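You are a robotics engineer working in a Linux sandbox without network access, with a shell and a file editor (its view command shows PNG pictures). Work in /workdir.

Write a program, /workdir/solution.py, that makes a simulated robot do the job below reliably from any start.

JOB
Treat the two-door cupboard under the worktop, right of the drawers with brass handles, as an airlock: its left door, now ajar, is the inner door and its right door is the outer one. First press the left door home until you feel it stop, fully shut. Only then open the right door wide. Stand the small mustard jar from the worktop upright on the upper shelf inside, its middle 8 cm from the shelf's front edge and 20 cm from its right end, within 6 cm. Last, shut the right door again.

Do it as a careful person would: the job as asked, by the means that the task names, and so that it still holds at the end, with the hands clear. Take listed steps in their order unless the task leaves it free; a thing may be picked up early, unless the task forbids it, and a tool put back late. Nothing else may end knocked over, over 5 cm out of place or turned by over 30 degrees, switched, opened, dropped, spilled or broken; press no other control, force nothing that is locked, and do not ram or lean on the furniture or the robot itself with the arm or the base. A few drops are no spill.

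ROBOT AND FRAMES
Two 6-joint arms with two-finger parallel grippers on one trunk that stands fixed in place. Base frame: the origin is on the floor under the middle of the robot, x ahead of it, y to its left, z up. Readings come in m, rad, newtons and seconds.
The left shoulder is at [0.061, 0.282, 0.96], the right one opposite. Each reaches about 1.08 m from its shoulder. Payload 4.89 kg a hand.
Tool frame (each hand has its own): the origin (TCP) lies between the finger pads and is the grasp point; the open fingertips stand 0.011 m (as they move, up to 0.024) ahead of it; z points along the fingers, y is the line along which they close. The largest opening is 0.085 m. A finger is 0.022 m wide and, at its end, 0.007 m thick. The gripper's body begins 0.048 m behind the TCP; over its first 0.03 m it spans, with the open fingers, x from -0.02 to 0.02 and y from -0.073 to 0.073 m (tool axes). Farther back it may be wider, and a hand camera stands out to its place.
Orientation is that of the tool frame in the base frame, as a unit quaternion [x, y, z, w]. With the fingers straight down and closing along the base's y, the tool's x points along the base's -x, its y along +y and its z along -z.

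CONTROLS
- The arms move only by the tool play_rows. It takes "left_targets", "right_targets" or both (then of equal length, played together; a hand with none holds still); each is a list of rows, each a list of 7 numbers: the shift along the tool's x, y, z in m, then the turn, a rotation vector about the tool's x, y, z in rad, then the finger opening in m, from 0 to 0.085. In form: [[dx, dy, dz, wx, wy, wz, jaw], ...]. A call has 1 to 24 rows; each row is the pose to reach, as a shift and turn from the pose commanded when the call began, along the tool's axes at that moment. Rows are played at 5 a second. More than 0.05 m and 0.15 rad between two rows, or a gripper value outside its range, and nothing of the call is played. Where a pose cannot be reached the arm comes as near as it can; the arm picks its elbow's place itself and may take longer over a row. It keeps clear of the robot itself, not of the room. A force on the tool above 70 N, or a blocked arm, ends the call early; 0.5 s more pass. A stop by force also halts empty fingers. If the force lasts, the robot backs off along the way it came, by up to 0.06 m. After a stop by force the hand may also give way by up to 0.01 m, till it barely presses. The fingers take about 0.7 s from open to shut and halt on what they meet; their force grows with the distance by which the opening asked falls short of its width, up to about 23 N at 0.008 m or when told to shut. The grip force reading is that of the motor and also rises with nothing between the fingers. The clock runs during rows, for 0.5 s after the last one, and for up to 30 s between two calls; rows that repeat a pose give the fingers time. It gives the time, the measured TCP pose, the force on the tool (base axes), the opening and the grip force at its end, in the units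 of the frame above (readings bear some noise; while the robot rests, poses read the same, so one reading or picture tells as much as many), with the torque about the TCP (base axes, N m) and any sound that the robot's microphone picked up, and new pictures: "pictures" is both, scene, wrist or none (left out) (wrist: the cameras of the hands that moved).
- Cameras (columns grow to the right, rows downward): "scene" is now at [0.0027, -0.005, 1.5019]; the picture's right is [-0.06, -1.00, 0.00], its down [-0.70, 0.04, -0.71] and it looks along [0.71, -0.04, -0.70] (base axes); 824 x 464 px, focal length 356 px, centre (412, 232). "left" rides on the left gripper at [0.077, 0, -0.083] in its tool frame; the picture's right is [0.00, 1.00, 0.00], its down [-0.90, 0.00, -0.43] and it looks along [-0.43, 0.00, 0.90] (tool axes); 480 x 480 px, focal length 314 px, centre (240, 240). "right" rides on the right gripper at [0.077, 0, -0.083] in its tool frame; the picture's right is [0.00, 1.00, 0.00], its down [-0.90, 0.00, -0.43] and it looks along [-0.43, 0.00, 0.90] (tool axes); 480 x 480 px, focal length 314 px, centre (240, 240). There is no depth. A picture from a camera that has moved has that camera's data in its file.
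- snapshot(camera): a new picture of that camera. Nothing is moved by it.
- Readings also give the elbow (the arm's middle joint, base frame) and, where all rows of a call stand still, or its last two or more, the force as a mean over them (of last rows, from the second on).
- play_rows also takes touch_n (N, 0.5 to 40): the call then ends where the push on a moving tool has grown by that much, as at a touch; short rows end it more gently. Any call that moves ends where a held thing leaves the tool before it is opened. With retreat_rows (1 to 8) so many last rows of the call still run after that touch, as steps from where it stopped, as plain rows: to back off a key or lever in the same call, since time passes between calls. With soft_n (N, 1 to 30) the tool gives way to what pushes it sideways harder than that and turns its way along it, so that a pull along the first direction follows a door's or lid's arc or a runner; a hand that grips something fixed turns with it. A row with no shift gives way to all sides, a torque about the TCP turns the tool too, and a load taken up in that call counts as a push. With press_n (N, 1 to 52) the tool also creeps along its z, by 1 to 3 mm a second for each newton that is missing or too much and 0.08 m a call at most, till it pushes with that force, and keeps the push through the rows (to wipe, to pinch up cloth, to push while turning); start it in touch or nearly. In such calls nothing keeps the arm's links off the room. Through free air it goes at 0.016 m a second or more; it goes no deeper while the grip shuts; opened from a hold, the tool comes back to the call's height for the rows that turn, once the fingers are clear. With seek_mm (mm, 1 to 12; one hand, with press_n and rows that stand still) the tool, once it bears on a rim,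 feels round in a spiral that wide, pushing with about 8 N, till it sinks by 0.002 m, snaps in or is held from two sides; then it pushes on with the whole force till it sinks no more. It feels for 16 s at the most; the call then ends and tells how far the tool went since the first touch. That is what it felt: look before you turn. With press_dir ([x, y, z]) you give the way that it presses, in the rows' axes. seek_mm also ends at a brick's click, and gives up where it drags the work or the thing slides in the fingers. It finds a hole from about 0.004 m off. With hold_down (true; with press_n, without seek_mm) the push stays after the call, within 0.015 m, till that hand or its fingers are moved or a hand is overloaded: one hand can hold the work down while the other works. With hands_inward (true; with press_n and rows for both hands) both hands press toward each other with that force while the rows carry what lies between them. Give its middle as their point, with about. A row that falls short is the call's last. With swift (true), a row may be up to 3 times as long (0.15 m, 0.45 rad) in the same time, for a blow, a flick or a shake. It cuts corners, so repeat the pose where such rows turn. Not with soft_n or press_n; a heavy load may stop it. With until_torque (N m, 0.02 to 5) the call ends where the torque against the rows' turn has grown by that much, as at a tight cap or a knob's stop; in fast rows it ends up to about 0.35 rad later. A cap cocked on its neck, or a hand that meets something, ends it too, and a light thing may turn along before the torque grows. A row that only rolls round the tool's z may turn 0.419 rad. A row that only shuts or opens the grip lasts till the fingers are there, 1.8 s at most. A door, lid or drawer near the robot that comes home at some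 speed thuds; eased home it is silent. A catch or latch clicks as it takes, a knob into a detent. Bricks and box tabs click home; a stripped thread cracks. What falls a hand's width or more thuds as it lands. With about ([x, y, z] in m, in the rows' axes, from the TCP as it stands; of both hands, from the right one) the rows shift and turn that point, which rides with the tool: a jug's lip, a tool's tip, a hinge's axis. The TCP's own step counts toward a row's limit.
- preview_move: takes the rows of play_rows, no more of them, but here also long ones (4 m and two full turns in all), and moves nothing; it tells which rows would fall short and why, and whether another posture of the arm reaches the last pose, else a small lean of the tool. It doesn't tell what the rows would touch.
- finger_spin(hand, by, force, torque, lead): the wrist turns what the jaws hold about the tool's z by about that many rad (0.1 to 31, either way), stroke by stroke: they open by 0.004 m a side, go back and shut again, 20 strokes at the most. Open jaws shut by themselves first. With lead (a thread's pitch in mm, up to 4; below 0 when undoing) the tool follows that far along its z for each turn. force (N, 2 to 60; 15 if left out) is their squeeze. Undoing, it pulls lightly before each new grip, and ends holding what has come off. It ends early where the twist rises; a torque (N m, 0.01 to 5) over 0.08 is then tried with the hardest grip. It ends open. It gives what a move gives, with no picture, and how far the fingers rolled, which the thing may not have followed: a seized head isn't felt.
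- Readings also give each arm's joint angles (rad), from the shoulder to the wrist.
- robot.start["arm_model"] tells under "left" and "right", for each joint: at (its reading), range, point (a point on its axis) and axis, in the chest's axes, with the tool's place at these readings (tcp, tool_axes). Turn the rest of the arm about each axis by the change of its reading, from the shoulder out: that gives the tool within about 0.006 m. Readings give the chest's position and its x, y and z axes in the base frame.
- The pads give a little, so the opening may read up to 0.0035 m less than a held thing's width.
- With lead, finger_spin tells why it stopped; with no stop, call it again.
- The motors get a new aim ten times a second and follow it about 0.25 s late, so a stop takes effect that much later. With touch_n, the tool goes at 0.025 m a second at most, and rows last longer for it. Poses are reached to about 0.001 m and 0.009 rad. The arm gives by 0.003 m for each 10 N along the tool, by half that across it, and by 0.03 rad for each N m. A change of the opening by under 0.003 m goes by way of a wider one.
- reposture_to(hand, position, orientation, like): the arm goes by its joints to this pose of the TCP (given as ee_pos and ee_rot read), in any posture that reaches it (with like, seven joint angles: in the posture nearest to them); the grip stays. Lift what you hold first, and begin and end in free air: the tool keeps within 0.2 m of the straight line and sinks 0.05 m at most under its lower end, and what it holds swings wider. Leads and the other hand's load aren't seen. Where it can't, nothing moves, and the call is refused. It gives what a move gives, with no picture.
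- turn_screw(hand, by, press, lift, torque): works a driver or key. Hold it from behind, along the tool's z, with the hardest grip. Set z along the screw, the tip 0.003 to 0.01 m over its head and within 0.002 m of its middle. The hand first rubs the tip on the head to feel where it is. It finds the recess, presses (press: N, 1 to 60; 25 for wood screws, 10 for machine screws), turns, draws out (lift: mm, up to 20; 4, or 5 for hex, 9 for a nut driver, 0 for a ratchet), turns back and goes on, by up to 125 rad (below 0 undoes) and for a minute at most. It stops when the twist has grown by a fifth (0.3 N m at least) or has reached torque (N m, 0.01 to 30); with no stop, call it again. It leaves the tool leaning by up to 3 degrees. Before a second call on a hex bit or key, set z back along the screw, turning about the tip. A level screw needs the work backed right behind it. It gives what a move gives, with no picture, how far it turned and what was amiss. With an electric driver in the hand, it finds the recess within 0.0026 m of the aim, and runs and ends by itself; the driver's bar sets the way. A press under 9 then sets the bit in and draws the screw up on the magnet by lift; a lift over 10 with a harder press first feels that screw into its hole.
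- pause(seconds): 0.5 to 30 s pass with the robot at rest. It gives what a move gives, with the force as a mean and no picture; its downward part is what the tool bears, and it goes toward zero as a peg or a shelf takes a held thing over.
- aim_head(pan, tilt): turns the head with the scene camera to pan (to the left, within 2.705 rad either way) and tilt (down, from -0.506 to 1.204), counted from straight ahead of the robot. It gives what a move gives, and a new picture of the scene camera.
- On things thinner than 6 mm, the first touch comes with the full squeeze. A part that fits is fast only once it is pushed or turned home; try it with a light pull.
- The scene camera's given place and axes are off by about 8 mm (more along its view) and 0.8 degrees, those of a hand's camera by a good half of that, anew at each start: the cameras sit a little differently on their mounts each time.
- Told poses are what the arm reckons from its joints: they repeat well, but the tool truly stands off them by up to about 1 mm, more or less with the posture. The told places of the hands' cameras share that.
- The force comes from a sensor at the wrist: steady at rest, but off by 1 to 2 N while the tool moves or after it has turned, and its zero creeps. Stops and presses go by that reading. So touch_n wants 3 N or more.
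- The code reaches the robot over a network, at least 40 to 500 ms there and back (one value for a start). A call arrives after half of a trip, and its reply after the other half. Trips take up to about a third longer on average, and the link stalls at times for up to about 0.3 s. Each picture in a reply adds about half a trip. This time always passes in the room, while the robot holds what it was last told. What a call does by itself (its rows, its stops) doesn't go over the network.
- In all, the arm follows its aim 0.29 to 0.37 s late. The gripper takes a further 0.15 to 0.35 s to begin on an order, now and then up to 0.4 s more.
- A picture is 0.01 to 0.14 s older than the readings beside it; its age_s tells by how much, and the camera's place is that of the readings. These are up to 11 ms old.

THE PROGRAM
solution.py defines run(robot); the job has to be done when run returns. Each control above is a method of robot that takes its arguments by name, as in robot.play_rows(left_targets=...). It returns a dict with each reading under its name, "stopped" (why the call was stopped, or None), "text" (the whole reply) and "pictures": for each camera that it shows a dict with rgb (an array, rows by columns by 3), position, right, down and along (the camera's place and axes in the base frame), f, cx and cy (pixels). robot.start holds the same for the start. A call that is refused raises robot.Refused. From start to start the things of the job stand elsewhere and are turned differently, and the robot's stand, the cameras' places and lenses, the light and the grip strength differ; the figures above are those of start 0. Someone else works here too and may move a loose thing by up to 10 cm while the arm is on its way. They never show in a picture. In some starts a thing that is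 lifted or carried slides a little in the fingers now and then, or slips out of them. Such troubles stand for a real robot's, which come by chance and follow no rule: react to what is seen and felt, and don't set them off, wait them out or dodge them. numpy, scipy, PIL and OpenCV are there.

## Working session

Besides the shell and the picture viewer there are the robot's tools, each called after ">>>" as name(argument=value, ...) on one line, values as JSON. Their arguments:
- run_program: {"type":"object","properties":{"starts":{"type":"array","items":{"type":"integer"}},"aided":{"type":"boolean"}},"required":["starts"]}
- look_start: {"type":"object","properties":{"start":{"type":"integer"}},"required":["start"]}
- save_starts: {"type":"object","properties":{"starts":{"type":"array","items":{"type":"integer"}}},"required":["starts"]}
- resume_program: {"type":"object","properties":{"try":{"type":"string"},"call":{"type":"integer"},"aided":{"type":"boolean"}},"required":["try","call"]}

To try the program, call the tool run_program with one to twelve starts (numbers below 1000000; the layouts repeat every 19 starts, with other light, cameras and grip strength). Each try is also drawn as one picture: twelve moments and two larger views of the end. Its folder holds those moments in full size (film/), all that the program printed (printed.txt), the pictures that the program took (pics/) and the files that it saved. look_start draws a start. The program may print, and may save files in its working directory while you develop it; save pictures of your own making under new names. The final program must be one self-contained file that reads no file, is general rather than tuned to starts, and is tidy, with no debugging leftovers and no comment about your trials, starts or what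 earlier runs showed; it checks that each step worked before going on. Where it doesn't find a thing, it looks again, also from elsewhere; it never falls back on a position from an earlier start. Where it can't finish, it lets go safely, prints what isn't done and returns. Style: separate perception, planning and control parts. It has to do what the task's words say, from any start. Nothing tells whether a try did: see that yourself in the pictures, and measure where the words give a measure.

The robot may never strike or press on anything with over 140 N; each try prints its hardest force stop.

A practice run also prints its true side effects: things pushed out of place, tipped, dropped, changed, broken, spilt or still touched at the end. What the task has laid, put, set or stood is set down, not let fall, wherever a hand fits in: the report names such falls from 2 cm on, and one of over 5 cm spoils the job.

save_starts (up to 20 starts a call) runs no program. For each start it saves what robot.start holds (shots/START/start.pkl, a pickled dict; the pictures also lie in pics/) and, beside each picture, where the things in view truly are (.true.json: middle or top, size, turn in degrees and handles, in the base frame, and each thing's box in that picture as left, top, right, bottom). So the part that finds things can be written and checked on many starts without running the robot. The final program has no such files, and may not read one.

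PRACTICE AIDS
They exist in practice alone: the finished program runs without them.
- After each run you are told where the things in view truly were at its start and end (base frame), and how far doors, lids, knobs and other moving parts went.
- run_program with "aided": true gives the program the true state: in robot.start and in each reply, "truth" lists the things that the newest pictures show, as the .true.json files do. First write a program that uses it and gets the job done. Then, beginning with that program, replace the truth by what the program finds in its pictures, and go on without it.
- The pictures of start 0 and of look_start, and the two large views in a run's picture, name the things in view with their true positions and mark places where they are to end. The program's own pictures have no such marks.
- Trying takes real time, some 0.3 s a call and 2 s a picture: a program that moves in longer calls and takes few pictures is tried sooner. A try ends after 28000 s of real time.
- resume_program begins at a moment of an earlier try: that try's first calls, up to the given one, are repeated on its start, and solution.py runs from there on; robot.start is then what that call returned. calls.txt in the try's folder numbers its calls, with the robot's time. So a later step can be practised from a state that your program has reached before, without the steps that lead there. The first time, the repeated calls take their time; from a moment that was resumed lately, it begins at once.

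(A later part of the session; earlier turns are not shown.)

View /workdir/m0.png

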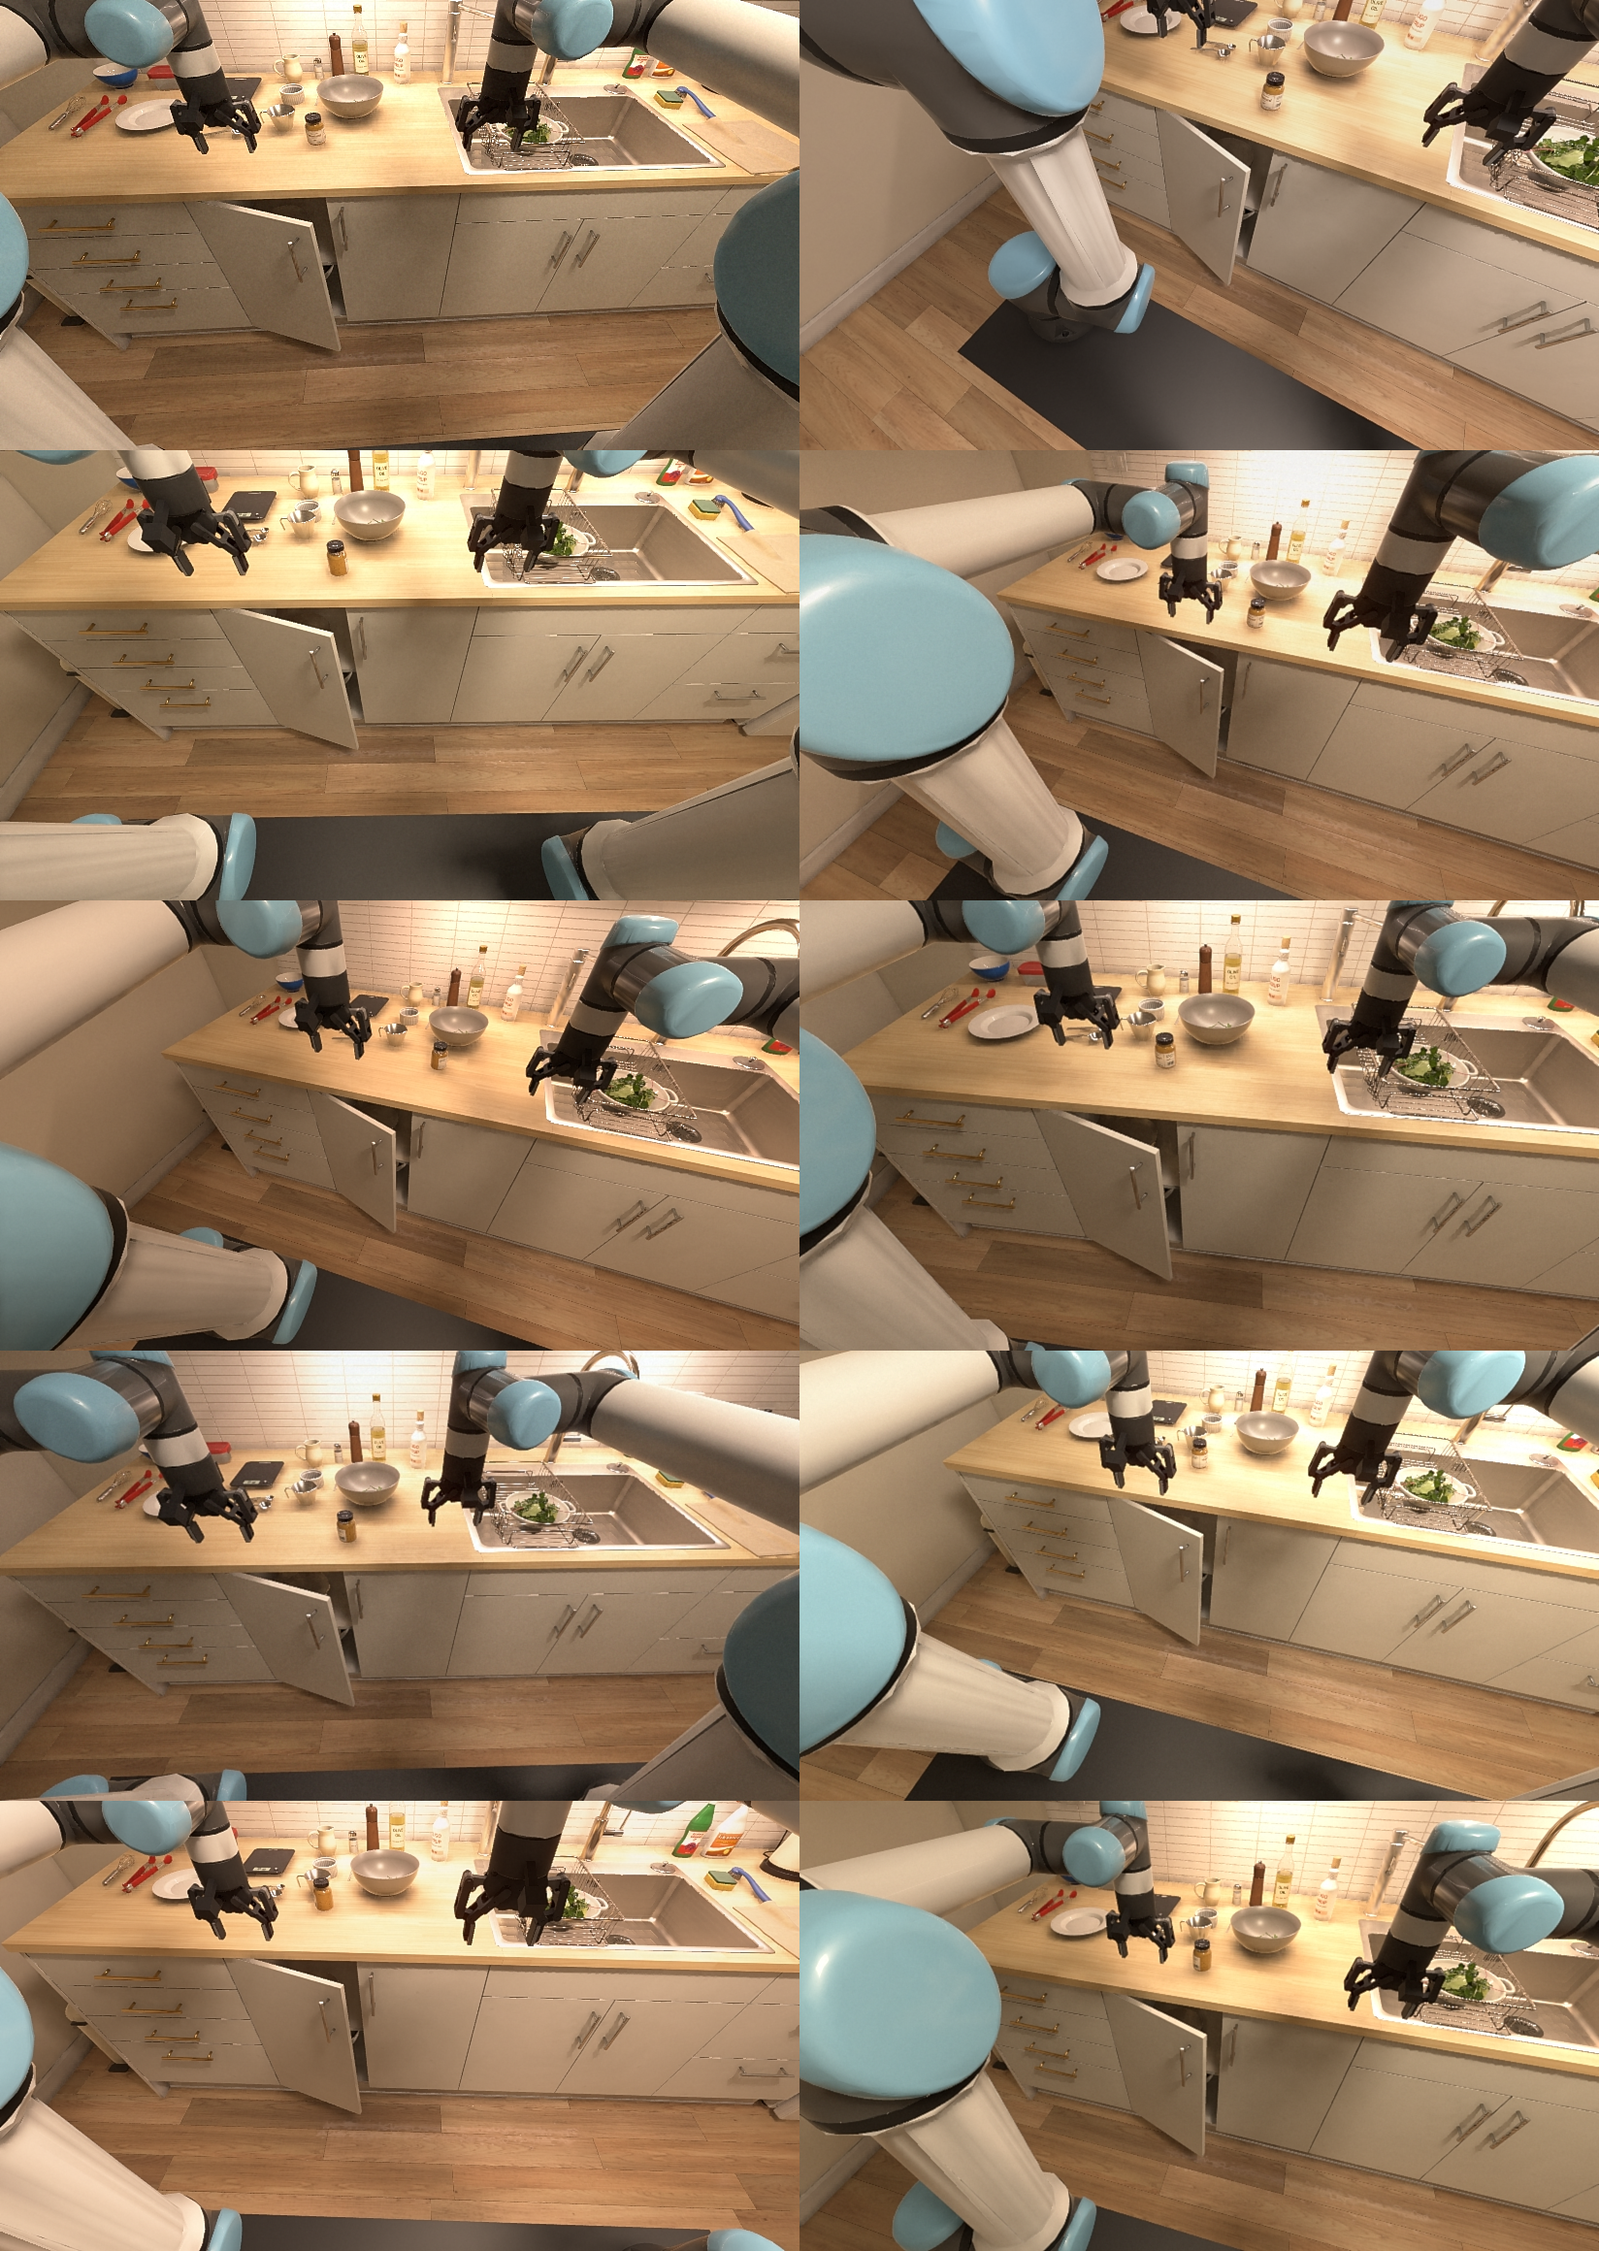

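View /workdir/m10.png

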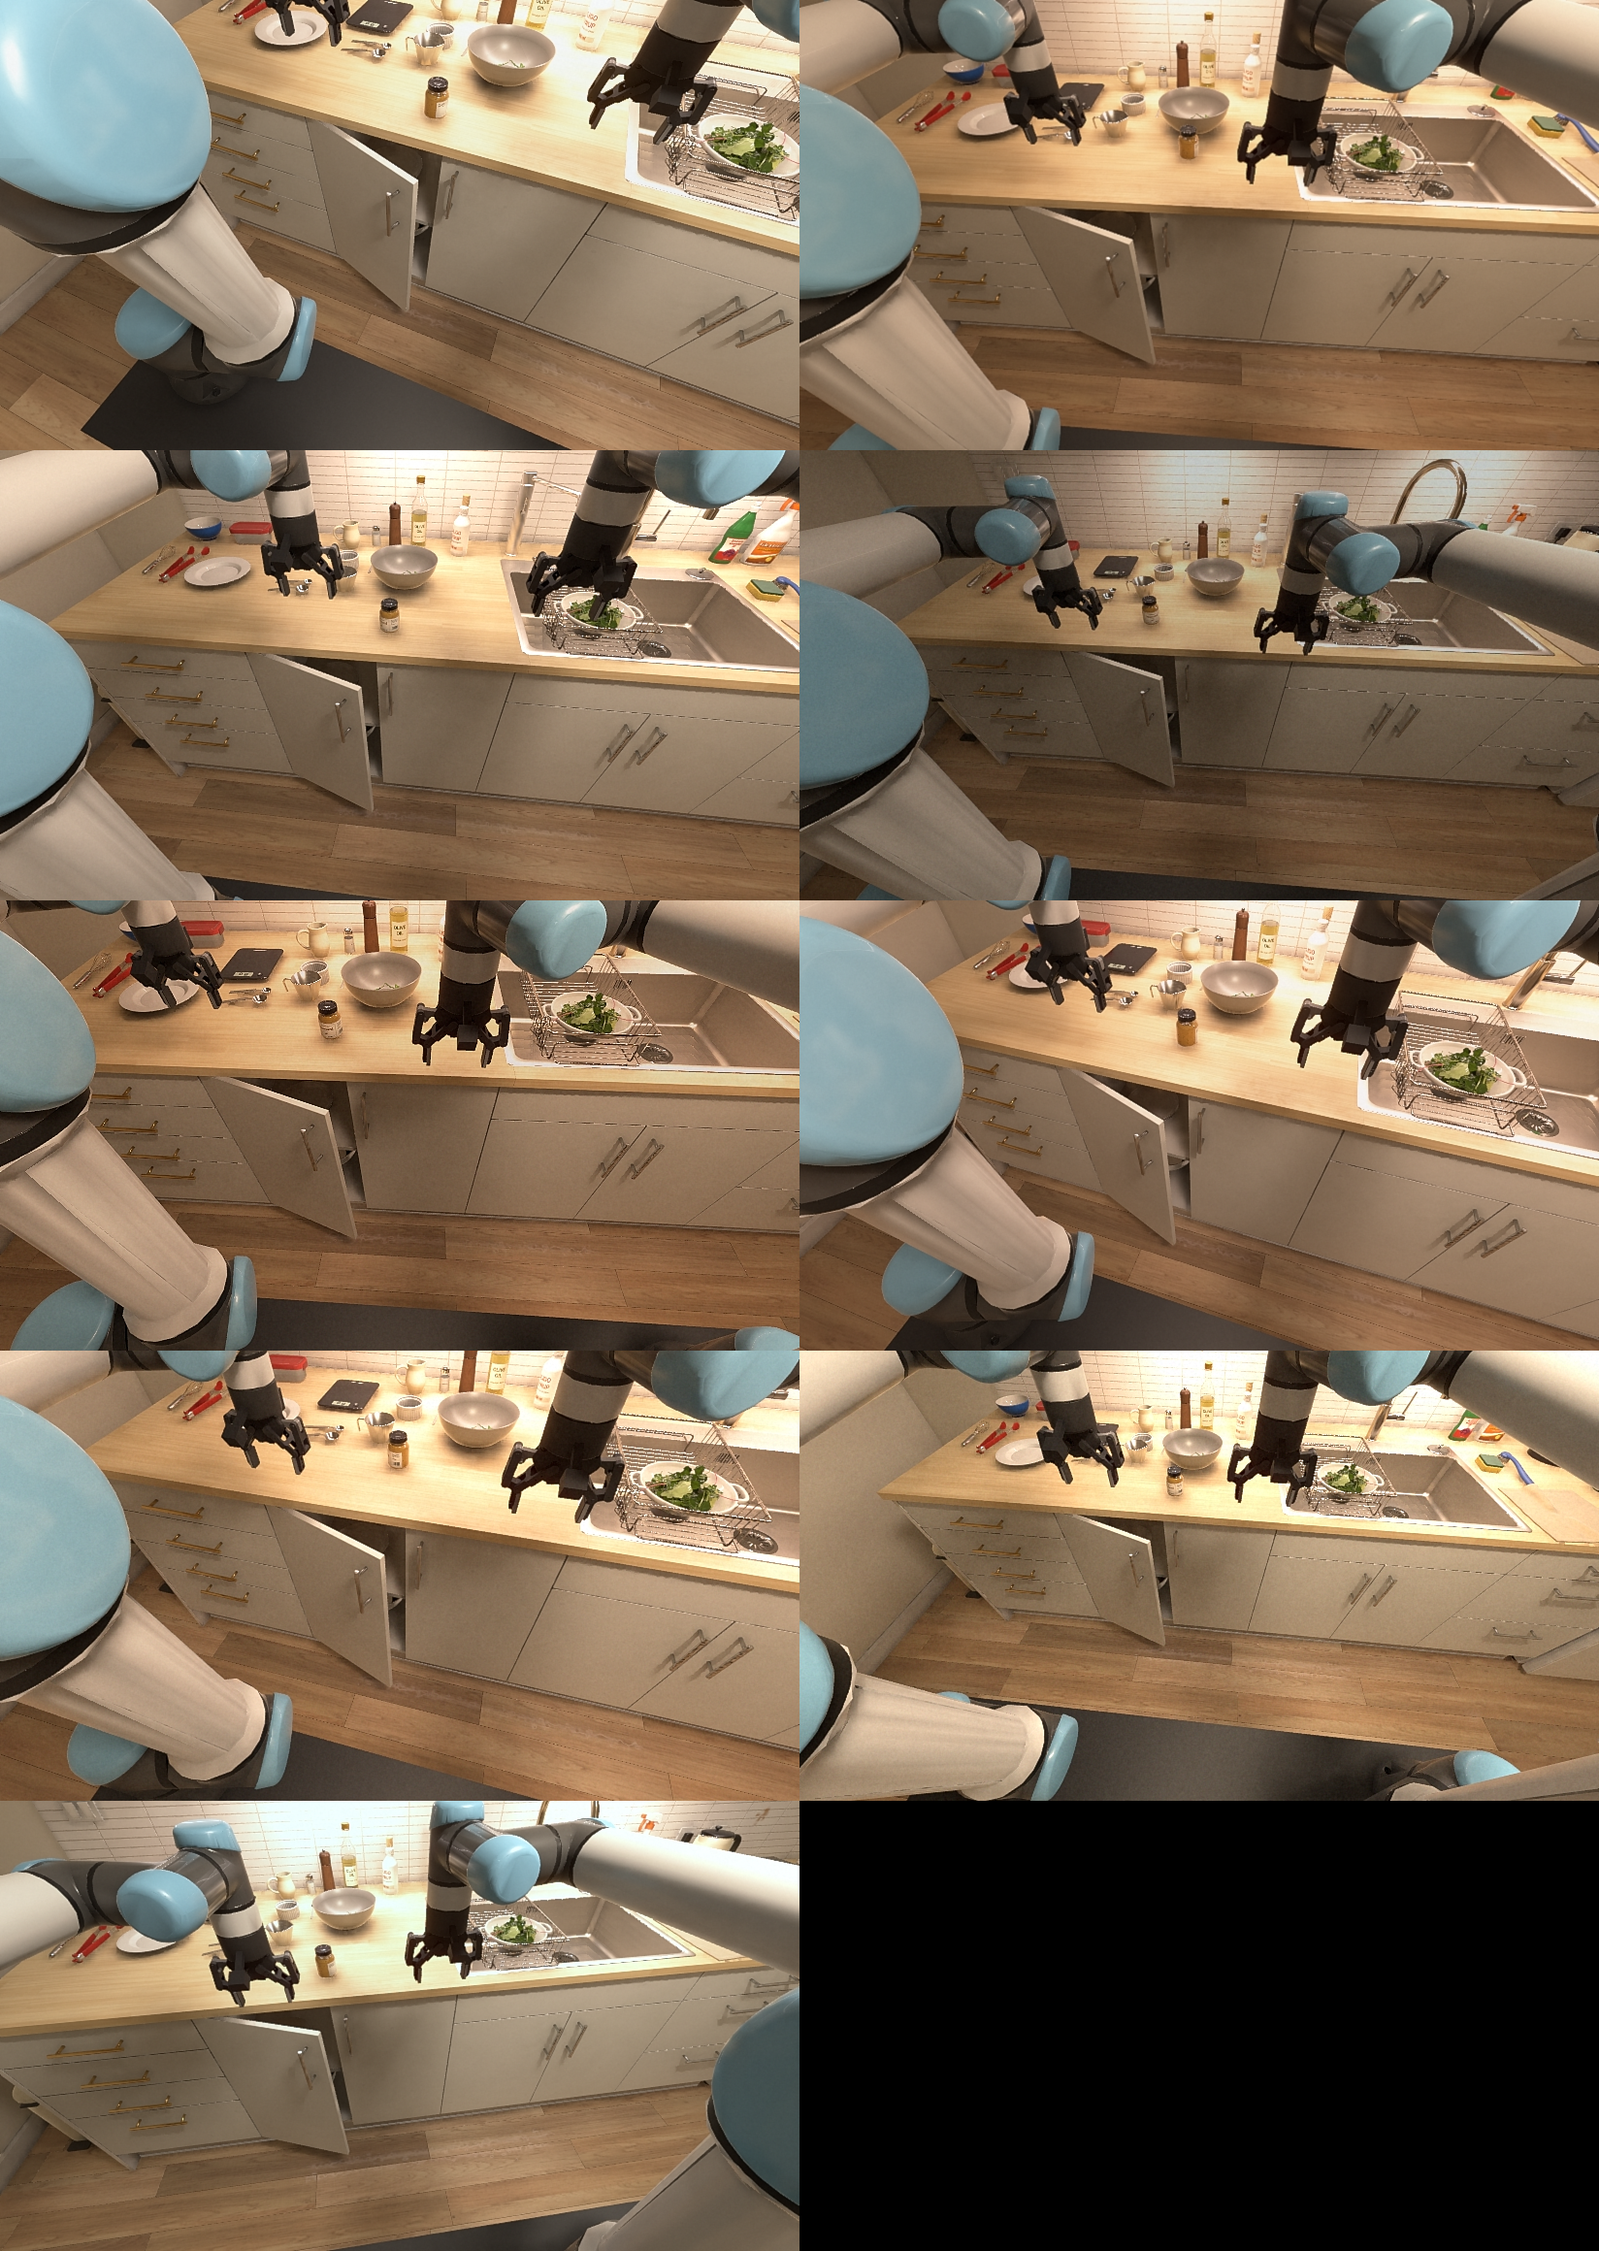

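```bash
cd /workdir; mkdir -p dev; cat > dev/kin.py <<'E'
import numpy as np, pickle
from scipy.spatial.transform import Rotation as Rot
S0=pickle.load(open('/workdir/shots/0/start.pkl','rb'))
def rotv(a,t):
    a=np.asarray(a,float);n=np.linalg.norm(a)
    if n<1e-9: return np.eye(3)
    a=a/n;K=np.array([[0,-a[2],a[1]],[a[2],0,-a[0]],[-a[1],a[0],0]])
    return np.eye(3)+np.sin(t)*K+(1-np.cos(t))*K@K
def tool_rot(yaw,pitch,roll=0):
    y,p,r=np.radians([yaw,pitch,roll])
    z=np.array([np.cos(p)*np.cos(y),np.cos(p)*np.sin(y),-np.sin(p)]);yy=np.array([-np.sin(y),np.cos(y),0])
    return np.column_stack([np.cross(yy,z),yy,z])@rotv([0,0,1],r)
class Kin:
    def __init__(s,side):
        m=S0['arm_model'][side];o=np.array([0,0,0.96]);s.side=side
        s.at=np.array(m['at']);s.rng=np.array(m['range']);s.pt=np.array(m['point'])+o;s.ax=np.array(m['axis'],float)
        s.tcp=np.array(m['tcp'])+o;s.R=np.array(m['tool_axes']).T
    def fk(s,q):
        R=np.eye(3);t=np.zeros(3);P=[];A=[]
        for i in range(7):
            P.append(R@s.pt[i]+t);A.append(R@s.ax[i])
            r=rotv(s.ax[i],q[i]-s.at[i]);t=t+R@(s.pt[i]-r@s.pt[i]);R=R@r
        return R@s.tcp+t,R@s.R,np.array(P),np.array(A)
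    def ik(s,p,R,q):
        q=np.array(q,float)
        for it in range(60):
            pp,RR,P,A=s.fk(q)
            e=np.r_[p-pp,0.3*Rot.from_matrix(R@RR.T).as_rotvec()]
            if np.linalg.norm(e)<1e-4: break
            J=np.vstack([np.cross(A,pp-P).T,0.3*A.T])
            d=J.T@np.linalg.solve(J@J.T+1e-4*np.eye(6),e);d*=min(1,0.3/np.abs(d).max())
            q=np.clip(q+d,s.rng[:,0],s.rng[:,1])
        return q,np.linalg.norm(e)
def ray(p,u,v):
    d=np.array(p['along'])+np.array(p['right'])*(u-p['cx'])/p['f']+np.array(p['down'])*(v-p['cy'])/p['f'];return np.array(p['position']),d
def hit(p,u,v,ax,val):
    o,d=ray(p,u,v);return o+d*(val-o[ax])/d[ax]
def proj(p,X):
    d=np.asarray(X)-np.array(p['position']);z=d@np.array(p['along'])
    return np.stack([p['cx']+p['f']*(d@np.array(p['right']))/z,p['cy']+p['f']*(d@np.array(p['down']))/z],-1)
E
cd dev; python3 -c "
from kin import *
s=pickle.load(open('../shots/1/start.pkl','rb'));p=s['pictures']['scene']
for uv in [(163,362),(600,447),(380,318)]: print(hit(p,*uv,2,0.797))
for side in ['left','right']:
    k=Kin(side);print(k.fk(s[side+'_joint angles'])[0],s[side+'_ee_pos'])
"
cat > /workdir/dev/lib.py <<'E'
import numpy as np, pickle
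from scipy.spatial.transform import Rotation as Rot
def tool_rot(yaw,pitch,roll=0):
    y,p,r=np.radians([yaw,pitch,roll])
    z=np.array([np.cos(p)*np.cos(y),np.cos(p)*np.sin(y),-np.sin(p)]);yy=np.array([-np.sin(y),np.cos(y),0])
    return np.column_stack([np.cross(yy,z),yy,z])@Rot.from_rotvec([0,0,r]).as_matrix()
class Arm:
    def __init__(s,robot,side):
        s.robot=robot;s.side=side;s.read(robot.start);s.jaw=min(0.085,max(0,s.opening))
    def read(s,r):
        s.r=r;s.p=np.array(r[s.side+'_ee_pos']);s.R=Rot.from_quat(r[s.side+'_ee_rot']).as_matrix();s.opening=r[s.side+'_opening'];s.F=np.array(r[s.side+'_force']);s.q=r[s.side+'_joint angles']
    def go(s,way,jaw=None,step=0.04,turn=0.12,**kw):
        if jaw is not None: s.jaw=jaw
        poses=[];p,R=s.p,s.R
        for p1,R1 in way:
            p1=np.array(p1,float);w=Rot.from_matrix(R.T@R1).as_rotvec()
            n=max(1,int(np.ceil(max(np.linalg.norm(p1-p)/step,np.linalg.norm(w)/turn))))
            poses+=[(p+(p1-p)*i/n,R@Rot.from_rotvec(w*i/n).as_matrix()) for i in range(1,n+1)]
            p,R=p1,R1
        for k in range(0,len(poses),20):
            rows=[[*map(float,s.R.T@(p-s.p)),*map(float,Rot.from_matrix(s.R.T@R).as_rotvec()),s.jaw] for p,R in poses[k:k+20]]
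            r=s.robot.play_rows(**{s.side+'_targets':rows},**kw);s.read(r)
            if r['stopped']: break
        print(s.side,'t',r['time'],'at',s.p.round(4),'want',np.round(poses[-1][0],4),'F',s.F,'open',s.opening,'q',s.q,'stopped',r['stopped'],[ (k,v) for k,v in r.items() if 'sound' in k or 'heard' in k])
        return r
    def grip(s,jaw):
        s.jaw=jaw;r=s.robot.play_rows(**{s.side+'_targets':[[0,0,0,0,0,0,jaw]]});s.read(r);print('grip',s.opening,r[s.side+'_grasp_force'],s.F);return r
def truth(r,name):
    for t in r['truth']:
        if t['name']==name: return t
E
cat > /workdir/dev/e1.py <<'E'
def run(robot):
    print(robot.start.keys()); print(robot.start['truth'])
    L=Arm(robot,'left');R=Arm(robot,'right')
    d=truth(robot.start,'right crockery cupboard door');X,Yh,_=d['pivot'];Yc=Yh+0.3985
    r=robot.aim_head(pan=0.1,tilt=1.2);print(r['text'])
    R.go([([X-0.35,Yc-0.15,1.0],tool_rot(0,45))])
    robot.snapshot(camera='right')
    R.go([([X-0.30,Yc-0.15,0.85],tool_rot(0,45))])
    R.go([([X-0.14,Yc-0.046,0.80],tool_rot(0,45))])
    robot.snapshot(camera='right')
    R.go([([X-0.25,Yc-0.25,1.05],tool_rot(0,60))])
    L.go([([X-0.30,Yc+0.15,1.0],tool_rot(0,45))],jaw=0)
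    L.go([([X-0.22,Yc+0.13,0.78],tool_rot(0,35))],jaw=0)
    robot.snapshot(camera='left')
    r=L.go([([X-0.14,Yc+0.13,0.78],tool_rot(0,35))])
    for i in range(1,9):
        r=L.go([([X-0.14+0.02*i,Yc+0.13,0.78],tool_rot(0,35))],step=0.005,touch_n=12)
        if r['stopped']: break
    print(r['text'])
    print(robot.pause(seconds=0.5)['text'])
    L.go([([X-0.2,Yc+0.13,0.78],tool_rot(0,35))])
    L.go([([X-0.3,0.4,0.9],tool_rot(0,60))])
    L.go([([X-0.2,0.4,0.8],tool_rot(-30,120))])
    robot.snapshot(camera='left')
E
cd /workdir; cat dev/lib.py dev/e1.py > solution.py
```

```text
[-0.11927465  0.54298431  0.797     ]
[ 0.14911817 -0.24465019  0.797     ]
[0.162358   0.21294624 0.797     ]
[0.58962882 0.42703042 1.14137817] [0.5895, 0.4266, 1.1406]
[ 0.54520778 -0.13143161  1.10779671] [0.5452, -0.1314, 1.1066]
```

```bash
cd /workdir; head -n -2 dev/e1.py > dev/t && mv dev/t dev/e1.py; cat dev/lib.py dev/e1.py > solution.py
```

```text
(no output)
```

>>> run_program(starts=[0], aided=true)

```text
start 0: the program ran to its end; ended at 29 s after 20 calls; force stops 0; side effects: none; picture: runs/003_start0/film.png
truly, at the start (base frame, m): left crockery cupboard door middle [0.725, 0.358, 0.511], turned to 20.0 degrees (shut 0.0, open 108.0); right crockery cupboard door middle [0.794, -0.049, 0.511], turned to 0.0 degrees (shut 0.0, open 108.0); mustard jar middle [1.015, 0.189, 0.943], turned -92.0 degrees; wire hook hanger middle [0.898, -0.35, 0.945], turned -90.0 degrees; lid middle [1.015, 0.189, 0.983], turned -92.0 degrees; radish sprout middle [0.931, -0.41, 0.967], turned -68.0 degrees
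truly, at the end (base frame, m): left crockery cupboard door middle [0.794, 0.349, 0.511], turned to -0.0 degrees (shut 0.0, open 108.0); right crockery cupboard door middle [0.794, -0.049, 0.511], turned to 0.0 degrees (shut 0.0, open 108.0)
truly, parts that move: left crockery cupboard door turns from 0 (shut) to 108 (open) degrees: 20 at the start, -0 to 20 on the way, -0 at the end; right crockery cupboard door turns from 0 (shut) to 108 (open) degrees: 0 at the start, 0 to 0 on the way, 0 at the end
2795 0.78  ] F [0.  0.2 0.2] open 0.0 q [0.014, 0.923, 0.0, 1.981, 3.869, 1.581, 0.007] stopped None []
left t 24.6 at [0.759  0.2794 0.7797] want [0.765  0.2795 0.78  ] F [ 0.1  0.3 -0.2] open 0.0 q [0.012, 0.927, 0.0, 1.943, 3.828, 1.581, 0.007] stopped stopped in row 5 (left hand): the force on the tool changed by as much as was asked; the commanded pose now lies on the row's line, as far along as the tool got []
time: 24.6
left_ee_pos: [0.759, 0.2794, 0.7797]
left_ee_rot: [0.0, 0.887, 0.0, 0.461]
left_force: [0.1, 0.3, -0.2]
left_ft_torque: [-0.04, 0.02, -0.05]
left_opening: 0.0
left_grasp_force: 13.2
left_joint angles: [0.012, 0.927, 0.0, 1.943, 3.828, 1.581, 0.007]
left_elbow: [0.4, 0.4092, 1.2151]
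right_ee_pos: [0.5362, -0.1007, 1.0503]
right_ee_rot: [-0.004, 0.965, -0.001, 0.261]
right_force: [0.4, -1.8, -0.7]
right_ft_torque: [0.23, 0.02, 0.15]
right_opening: 0.0851
right_grasp_force: 0.0
right_joint angles: [0.449, 0.038, 0.0, 1.986, 2.51, 1.791, 0.386]
right_elbow: [0.072, -0.4071, 1.3851]
left joints allow a turn about the tool's z of: [2.967, -2.967]
chest position: [-0.0001, -0.0002, 0.96]
chest axes: [[1.0, 0.0, 0.0], [0.0, 1.0, 0.0], [0.0, 0.0, 1.0]]
head pan, tilt: [0.099, 1.197]
stopped in row 5 (left hand): the force on the tool changed by as much as was asked; the commanded pose now lies on the row's line, as far along as the tool got
time: 25.6
left_ee_pos: [0.759, 0.2795, 0.7797]
left_ee_rot: [0.0, 0.887, 0.0, 0.461]
left_force: [0.2, 0.2, 0.3]
left_mean force: [-0.22, 0.08, 0.15]
left_ft_torque: [-0.03, 0.06, -0.04]
left_opening: 0.0
left_grasp_force: 13.0
left_joint angles: [0.012, 0.927, 0.0, 1.943, 3.828, 1.581, 0.007]
left_elbow: [0.4, 0.4092, 1.2151]
right_ee_pos: [0.5361, -0.1007, 1.0503]
right_ee_rot: [-0.004, 0.965, -0.001, 0.261]
right_force: [0.4, -1.4, -0.5]
right_mean force: [0.44, -1.59, -0.49]
right_ft_torque: [0.18, 0.04, 0.12]
right_opening: 0.0851
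right_grasp_force: 0.1
right_joint angles: [0.449, 0.038, 0.0, 1.986, 2.51, 1.791, 0.386]
right_elbow: [0.072, -0.4071, 1.3851]
chest position: [-0.0001, -0.0002, 0.96]
chest axes: [[1.0, 0.0, 0.0], [0.0, 1.0, 0.0], [0.0, 0.0, 1.0]]
head pan, tilt: [0.099, 1.197]
left t 27.3 at [0.585  0.2801 0.7804] want [0.585  0.2795 0.78  ] F [1.1 0.  0. ] open 0.0 q [0.017, 0.899, 0.0, 2.398, 4.255, 1.585, 0.01] stopped None []
left t 29.1 at [0.4857 0.4004 0.9   ] want [0.485 0.4   0.9  ] F [ 0.3 -0.7  0.4] open 0.0 q [-0.394, -0.093, 0.0, 2.621, 3.018, 1.372, -0.351] stopped None []
```

```bash
cd /workdir/runs/003_start0; ls . pics film; cat calls.txt; grep -v '^[a-z_]*[ a-z,]*:' printed.txt | cut -c1-330 | tail -22
```

```text
.:
calls.txt
film
film.png
pics
printed.txt
solution.py

film:
00_0s.png
01_1s.png
02_1s.png
03_7s.png
04_7s.png
05_13s.png
06_13s.png
07_19s.png
08_19s.png
09_25s.png
10_25s.png
11_29s.png

pics:
000_left.json
000_left.png
000_right.json
000_right.png
000_scene.json
000_scene.png
001_scene.json
001_scene.png
003_right.json
003_right.png
007_right.json
007_right.png
012_left.json
012_left.png
1 1.3 s aim_head
2 3.7 s play_rows
3 3.7 s snapshot
4 5.2 s play_rows
5 6.9 s play_rows
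6 7.0 s snapshot
7 9.5 s play_rows
8 11.5 s play_rows
9 13.4 s play_rows
10 13.5 s snapshot
11 14.8 s play_rows
12 16.2 s play_rows
13 17.9 s play_rows
14 19.4 s play_rows
15 21.0 s play_rows
16 22.7 s play_rows
17 24.6 s play_rows
18 25.6 s pause
19 27.3 s play_rows
20 29.1 s play_rows
dict_keys(['stopped', 'text', 'time', 'left_ee_pos', 'left_ee_rot', 'left_force', 'left_ft_torque', 'left_opening', 'left_grasp_force', 'left_joint angles', 'left_elbow', 'right_ee_pos', 'right_ee_rot', 'right_force', 'right_ft_torque', 'right_opening', 'right_grasp_force', 'right_joint angles', 'right_elbow', 'chest position', 
[{'name': 'left crockery cupboard door', 'centre': [0.725, 0.358, 0.511], 'handles': [[0.629, 0.231, 0.747]], 'moves': 'turns', 'axis': [0.0, 0.0, -1.0], 'pivot': [0.785, 0.548, 0.509], 'now': 20.0, 'shut_open': [0.0, 108.0]}, {'name': 'right crockery cupboard door', 'centre': [0.794, -0.049, 0.511], 'handles': [[0.747, 0.103, 0
right t 3.7 at [ 4.3390e-01 -8.0000e-04  1.0006e+00] want [ 4.35e-01 -5.00e-04  1.00e+00] F [ 2.2 -2.1 -1.1] open 0.0851 q [0.827, 0.171, 0.0, 2.136, 2.901, 2.117, 0.658] stopped None []
right t 5.2 at [ 0.4856 -0.001   0.85  ] want [ 4.85e-01 -5.00e-04  8.50e-01] F [ 1.2 -1.7 -0.7] open 0.0851 q [0.747, 0.567, 0.0, 2.147, 3.348, 2.072, 0.581] stopped None []
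right t 6.9 at [0.6444 0.1044 0.7985] want [0.645  0.1035 0.8   ] F [ 1.5 -1.7 -0.3] open 0.0851 q [0.702, 0.911, 0.0, 1.574, 3.135, 2.047, 0.541] stopped None []
right t 9.5 at [ 0.5361 -0.1008  1.0502] want [ 0.535  -0.1005  1.05  ] F [ 1.5 -1.3 -1. ] open 0.0851 q [0.447, 0.038, 0.0, 1.988, 2.513, 1.789, 0.386] stopped None []
left t 11.5 at [0.4842 0.2999 1.    ] want [0.485  0.2995 1.    ] F [ 0.8  0.2 -0.7] open 0.0 q [-0.058, -0.26, 0.0, 2.592, 3.115, 1.527, -0.042] stopped None []
left t 13.4 at [0.5648 0.2794 0.7799] want [0.565  0.2795 0.78  ] F [ 1.   0.5 -0.8] open 0.0 q [0.021, 0.911, 0.0, 2.445, 4.313, 1.588, 0.012] stopped None []
left t 14.8 at [0.6461 0.2801 0.7807] want [0.645  0.2795 0.78  ] F [ 0.6  0.2 -1.3] open 0.0 q [0.016, 0.887, 0.0, 2.248, 4.1, 1.583, 0.009] stopped None []
left t 16.2 at [0.6649 0.2796 0.7797] want [0.665  0.2795 0.78  ] F [-0.2  0.2  0. ] open 0.0 q [0.016, 0.887, 0.0, 2.199, 4.042, 1.581, 0.009] stopped None []
left t 17.9 at [0.6852 0.2796 0.7798] want [0.685  0.2795 0.78  ] F [-0.1 -0.2  0.2] open 0.0 q [0.016, 0.892, 0.0, 2.145, 3.993, 1.583, 0.009] stopped None []
left t 19.4 at [0.7048 0.2801 0.7803] want [0.705  0.2795 0.78  ] F [-0.1  0.  -0.1] open 0.0 q [0.014, 0.902, 0.0, 2.094, 3.96, 1.581, 0.007] stopped None []
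left t 21.0 at [0.7248 0.2791 0.7803] want [0.725  0.2795 0.78  ] F [ 0.   0.  -0.1] open 0.0 q [0.017, 0.906, 0.0, 2.037, 3.899, 1.592, 0.016] stopped None [('heard', 'click')]
left t 22.7 at [0.745  0.2794 0.7797] want [0.745  0.2795 0.78  ] F [0.  0.2 0.2] open 0.0 q [0.014, 0.923, 0.0, 1.981, 3.869, 1.581, 0.007] stopped None []
left t 24.6 at [0.759  0.2794 0.7797] want [0.765  0.2795 0.78  ] F [ 0.1  0.3 -0.2] open 0.0 q [0.012, 0.927, 0.0, 1.943, 3.828, 1.581, 0.007] stopped stopped in row 5 (left hand): the force on the tool changed by as much as was asked; the commanded pose now lies on the row's line, as far along as the tool got []
left joints allow a turn about the tool's z of: [2.967, -2.967]
stopped in row 5 (left hand): the force on the tool changed by as much as was asked; the commanded pose now lies on the row's line, as far along as the tool got
left t 27.3 at [0.585  0.2801 0.7804] want [0.585  0.2795 0.78  ] F [1.1 0.  0. ] open 0.0 q [0.017, 0.899, 0.0, 2.398, 4.255, 1.585, 0.01] stopped None []
left t 29.1 at [0.4857 0.4004 0.9   ] want [0.485 0.4   0.9  ] F [ 0.3 -0.7  0.4] open 0.0 q [-0.394, -0.093, 0.0, 2.621, 3.018, 1.372, -0.351] stopped None []
```

View /workdir/runs/003_start0/film.png

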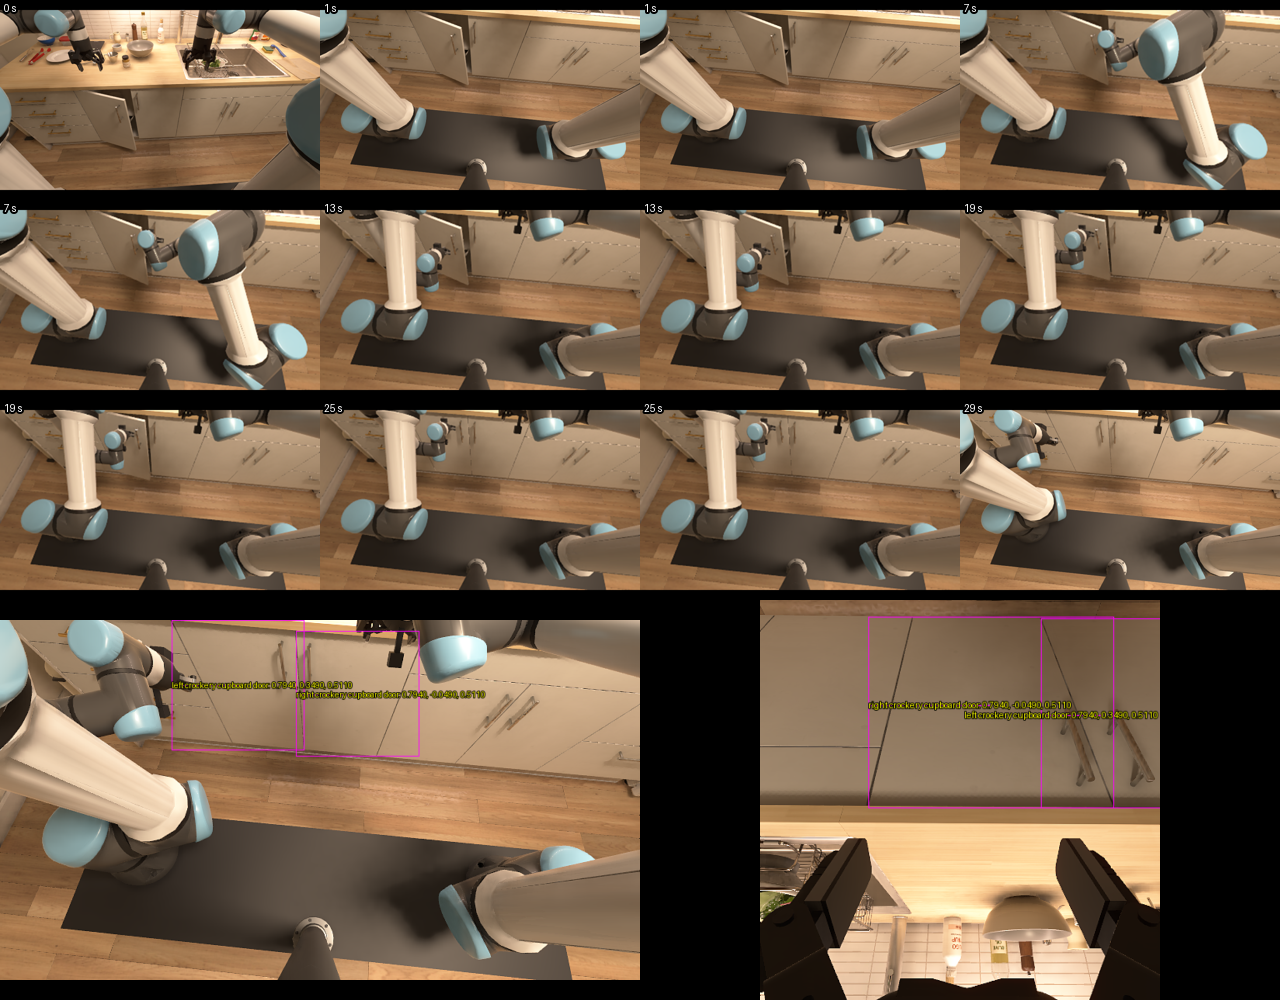

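```bash
cd /workdir/runs/003_start0/pics; python3 -c "
import cv2,numpy as np
cv2.imwrite('/workdir/v.png',np.hstack([cv2.imread(f)[::-1,::-1] for f in ['003_right.png','007_right.png','012_left.png']]))"
```

```text
(no output)
```

View /workdir/v.png

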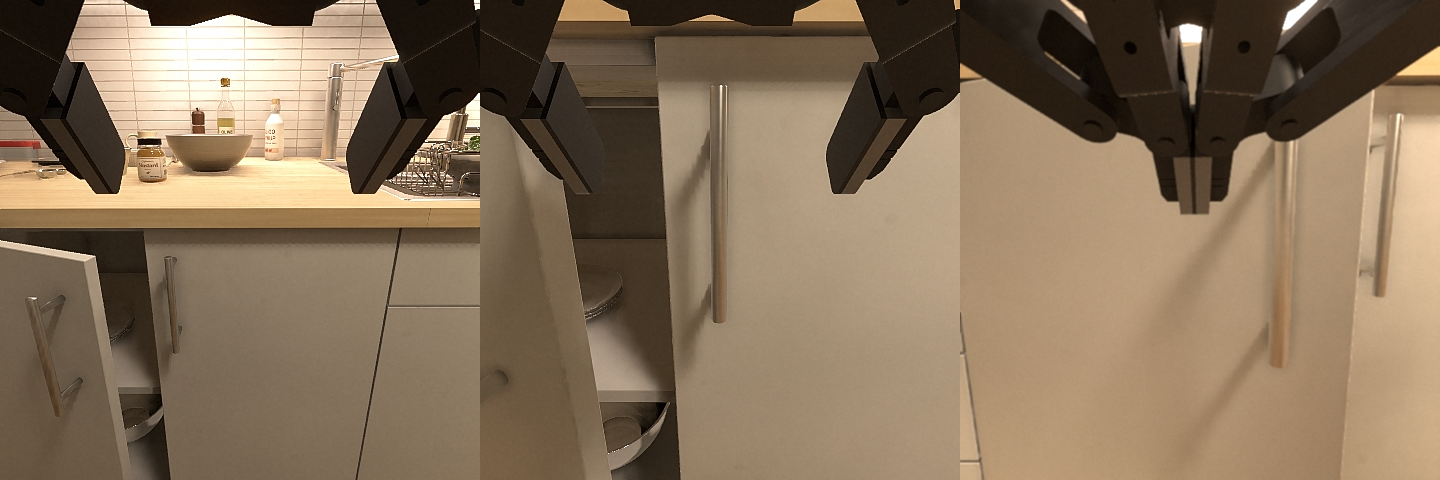

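```bash
cd /workdir/dev; python3 -c "
from kin import *;import json
P=lambda n:json.load(open('../runs/003_start0/pics/'+n+'.json'))
a,b=P('003_right'),P('007_right')
def tri(pa,pb):
    o1,d1=ray(a,479-pa[0],479-pa[1]);o2,d2=ray(b,479-pb[0],479-pb[1])
    t=np.linalg.solve(np.array([[d1[0],-d2[0]],[d1[2],-d2[2]]]),(o2-o1)[[0,2]]);return (o1+d1*t[0]).round(4),(o2+d2*t[1]).round(4)
print('shelf front',tri((140,388),(150,391)))
print('shelf back',tri((130,272),(150,238)))
print('bar top',tri((169,257),(239,85)));print('bar bot',tri((175,353),(239,322)))
for uv in [(230,200),(248,200),(239,85),(239,322)]: print(hit(b,479-uv[0],479-uv[1],0,0.747))
for uv in [(176,37),(200,470)]: print(hit(b,479-uv[0],479-uv[1],0,0.785))
for uv in [(240,208)]: print(hit(a,479-uv[0],479-uv[1],2,0.9))
for uv in [(240,227)]: print(hit(a,479-uv[0],479-uv[1],0,0.77))
print(hit(b,479-150,479-391,0,0.82),hit(b,479-150,479-238,2,0.52))
p=P('001_scene')
import cv2
im=cv2.imread('../runs/003_start0/pics/001_scene.png');print(im.shape)
k=824/320
for uv in [(351-320,163-10),(609-320,191-10-1)]: print(hit(p,uv[0]*k,uv[1]*k,2,0.797))
for uv in [(450-320,111-10),(560-320,121-10)]: print(hit(p,uv[0]*k,uv[1]*k,2,0.797))
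"
```

```text
shelf front (array([1.0703, 0.3034, 0.2577]), array([1.0703, 0.2987, 0.2577]))
shelf back (array([1.3339, 0.3894, 0.5212]), array([1.3339, 0.3441, 0.5212]))
bar top (array([0.7426, 0.1023, 0.8278]), array([0.7426, 0.1044, 0.8278]))
bar bot (array([0.7323, 0.1029, 0.6661]), array([0.7323, 0.1042, 0.6661]))
[0.747      0.11055312 0.75572727]
[0.747      0.09799389 0.75574152]
[0.747      0.10437405 0.82825958]
[0.747      0.10413586 0.65607147]
[0.785      0.14831879 0.86283285]
[0.785     0.148976  0.4292663]
[ 0.74548243 -0.00099285  0.9       ]
[ 0.77       -0.0010171   0.86476008]
[0.82       0.20855983 0.51110237] [1.33743734 0.34517766 0.52      ]
(464, 824, 3)
[-0.11888692  0.57184132  0.797     ]
[-0.11119709 -0.54252163  0.797     ]
[0.16178216 0.17747187 0.797     ]
[ 0.16471365 -0.37161527  0.797     ]
```

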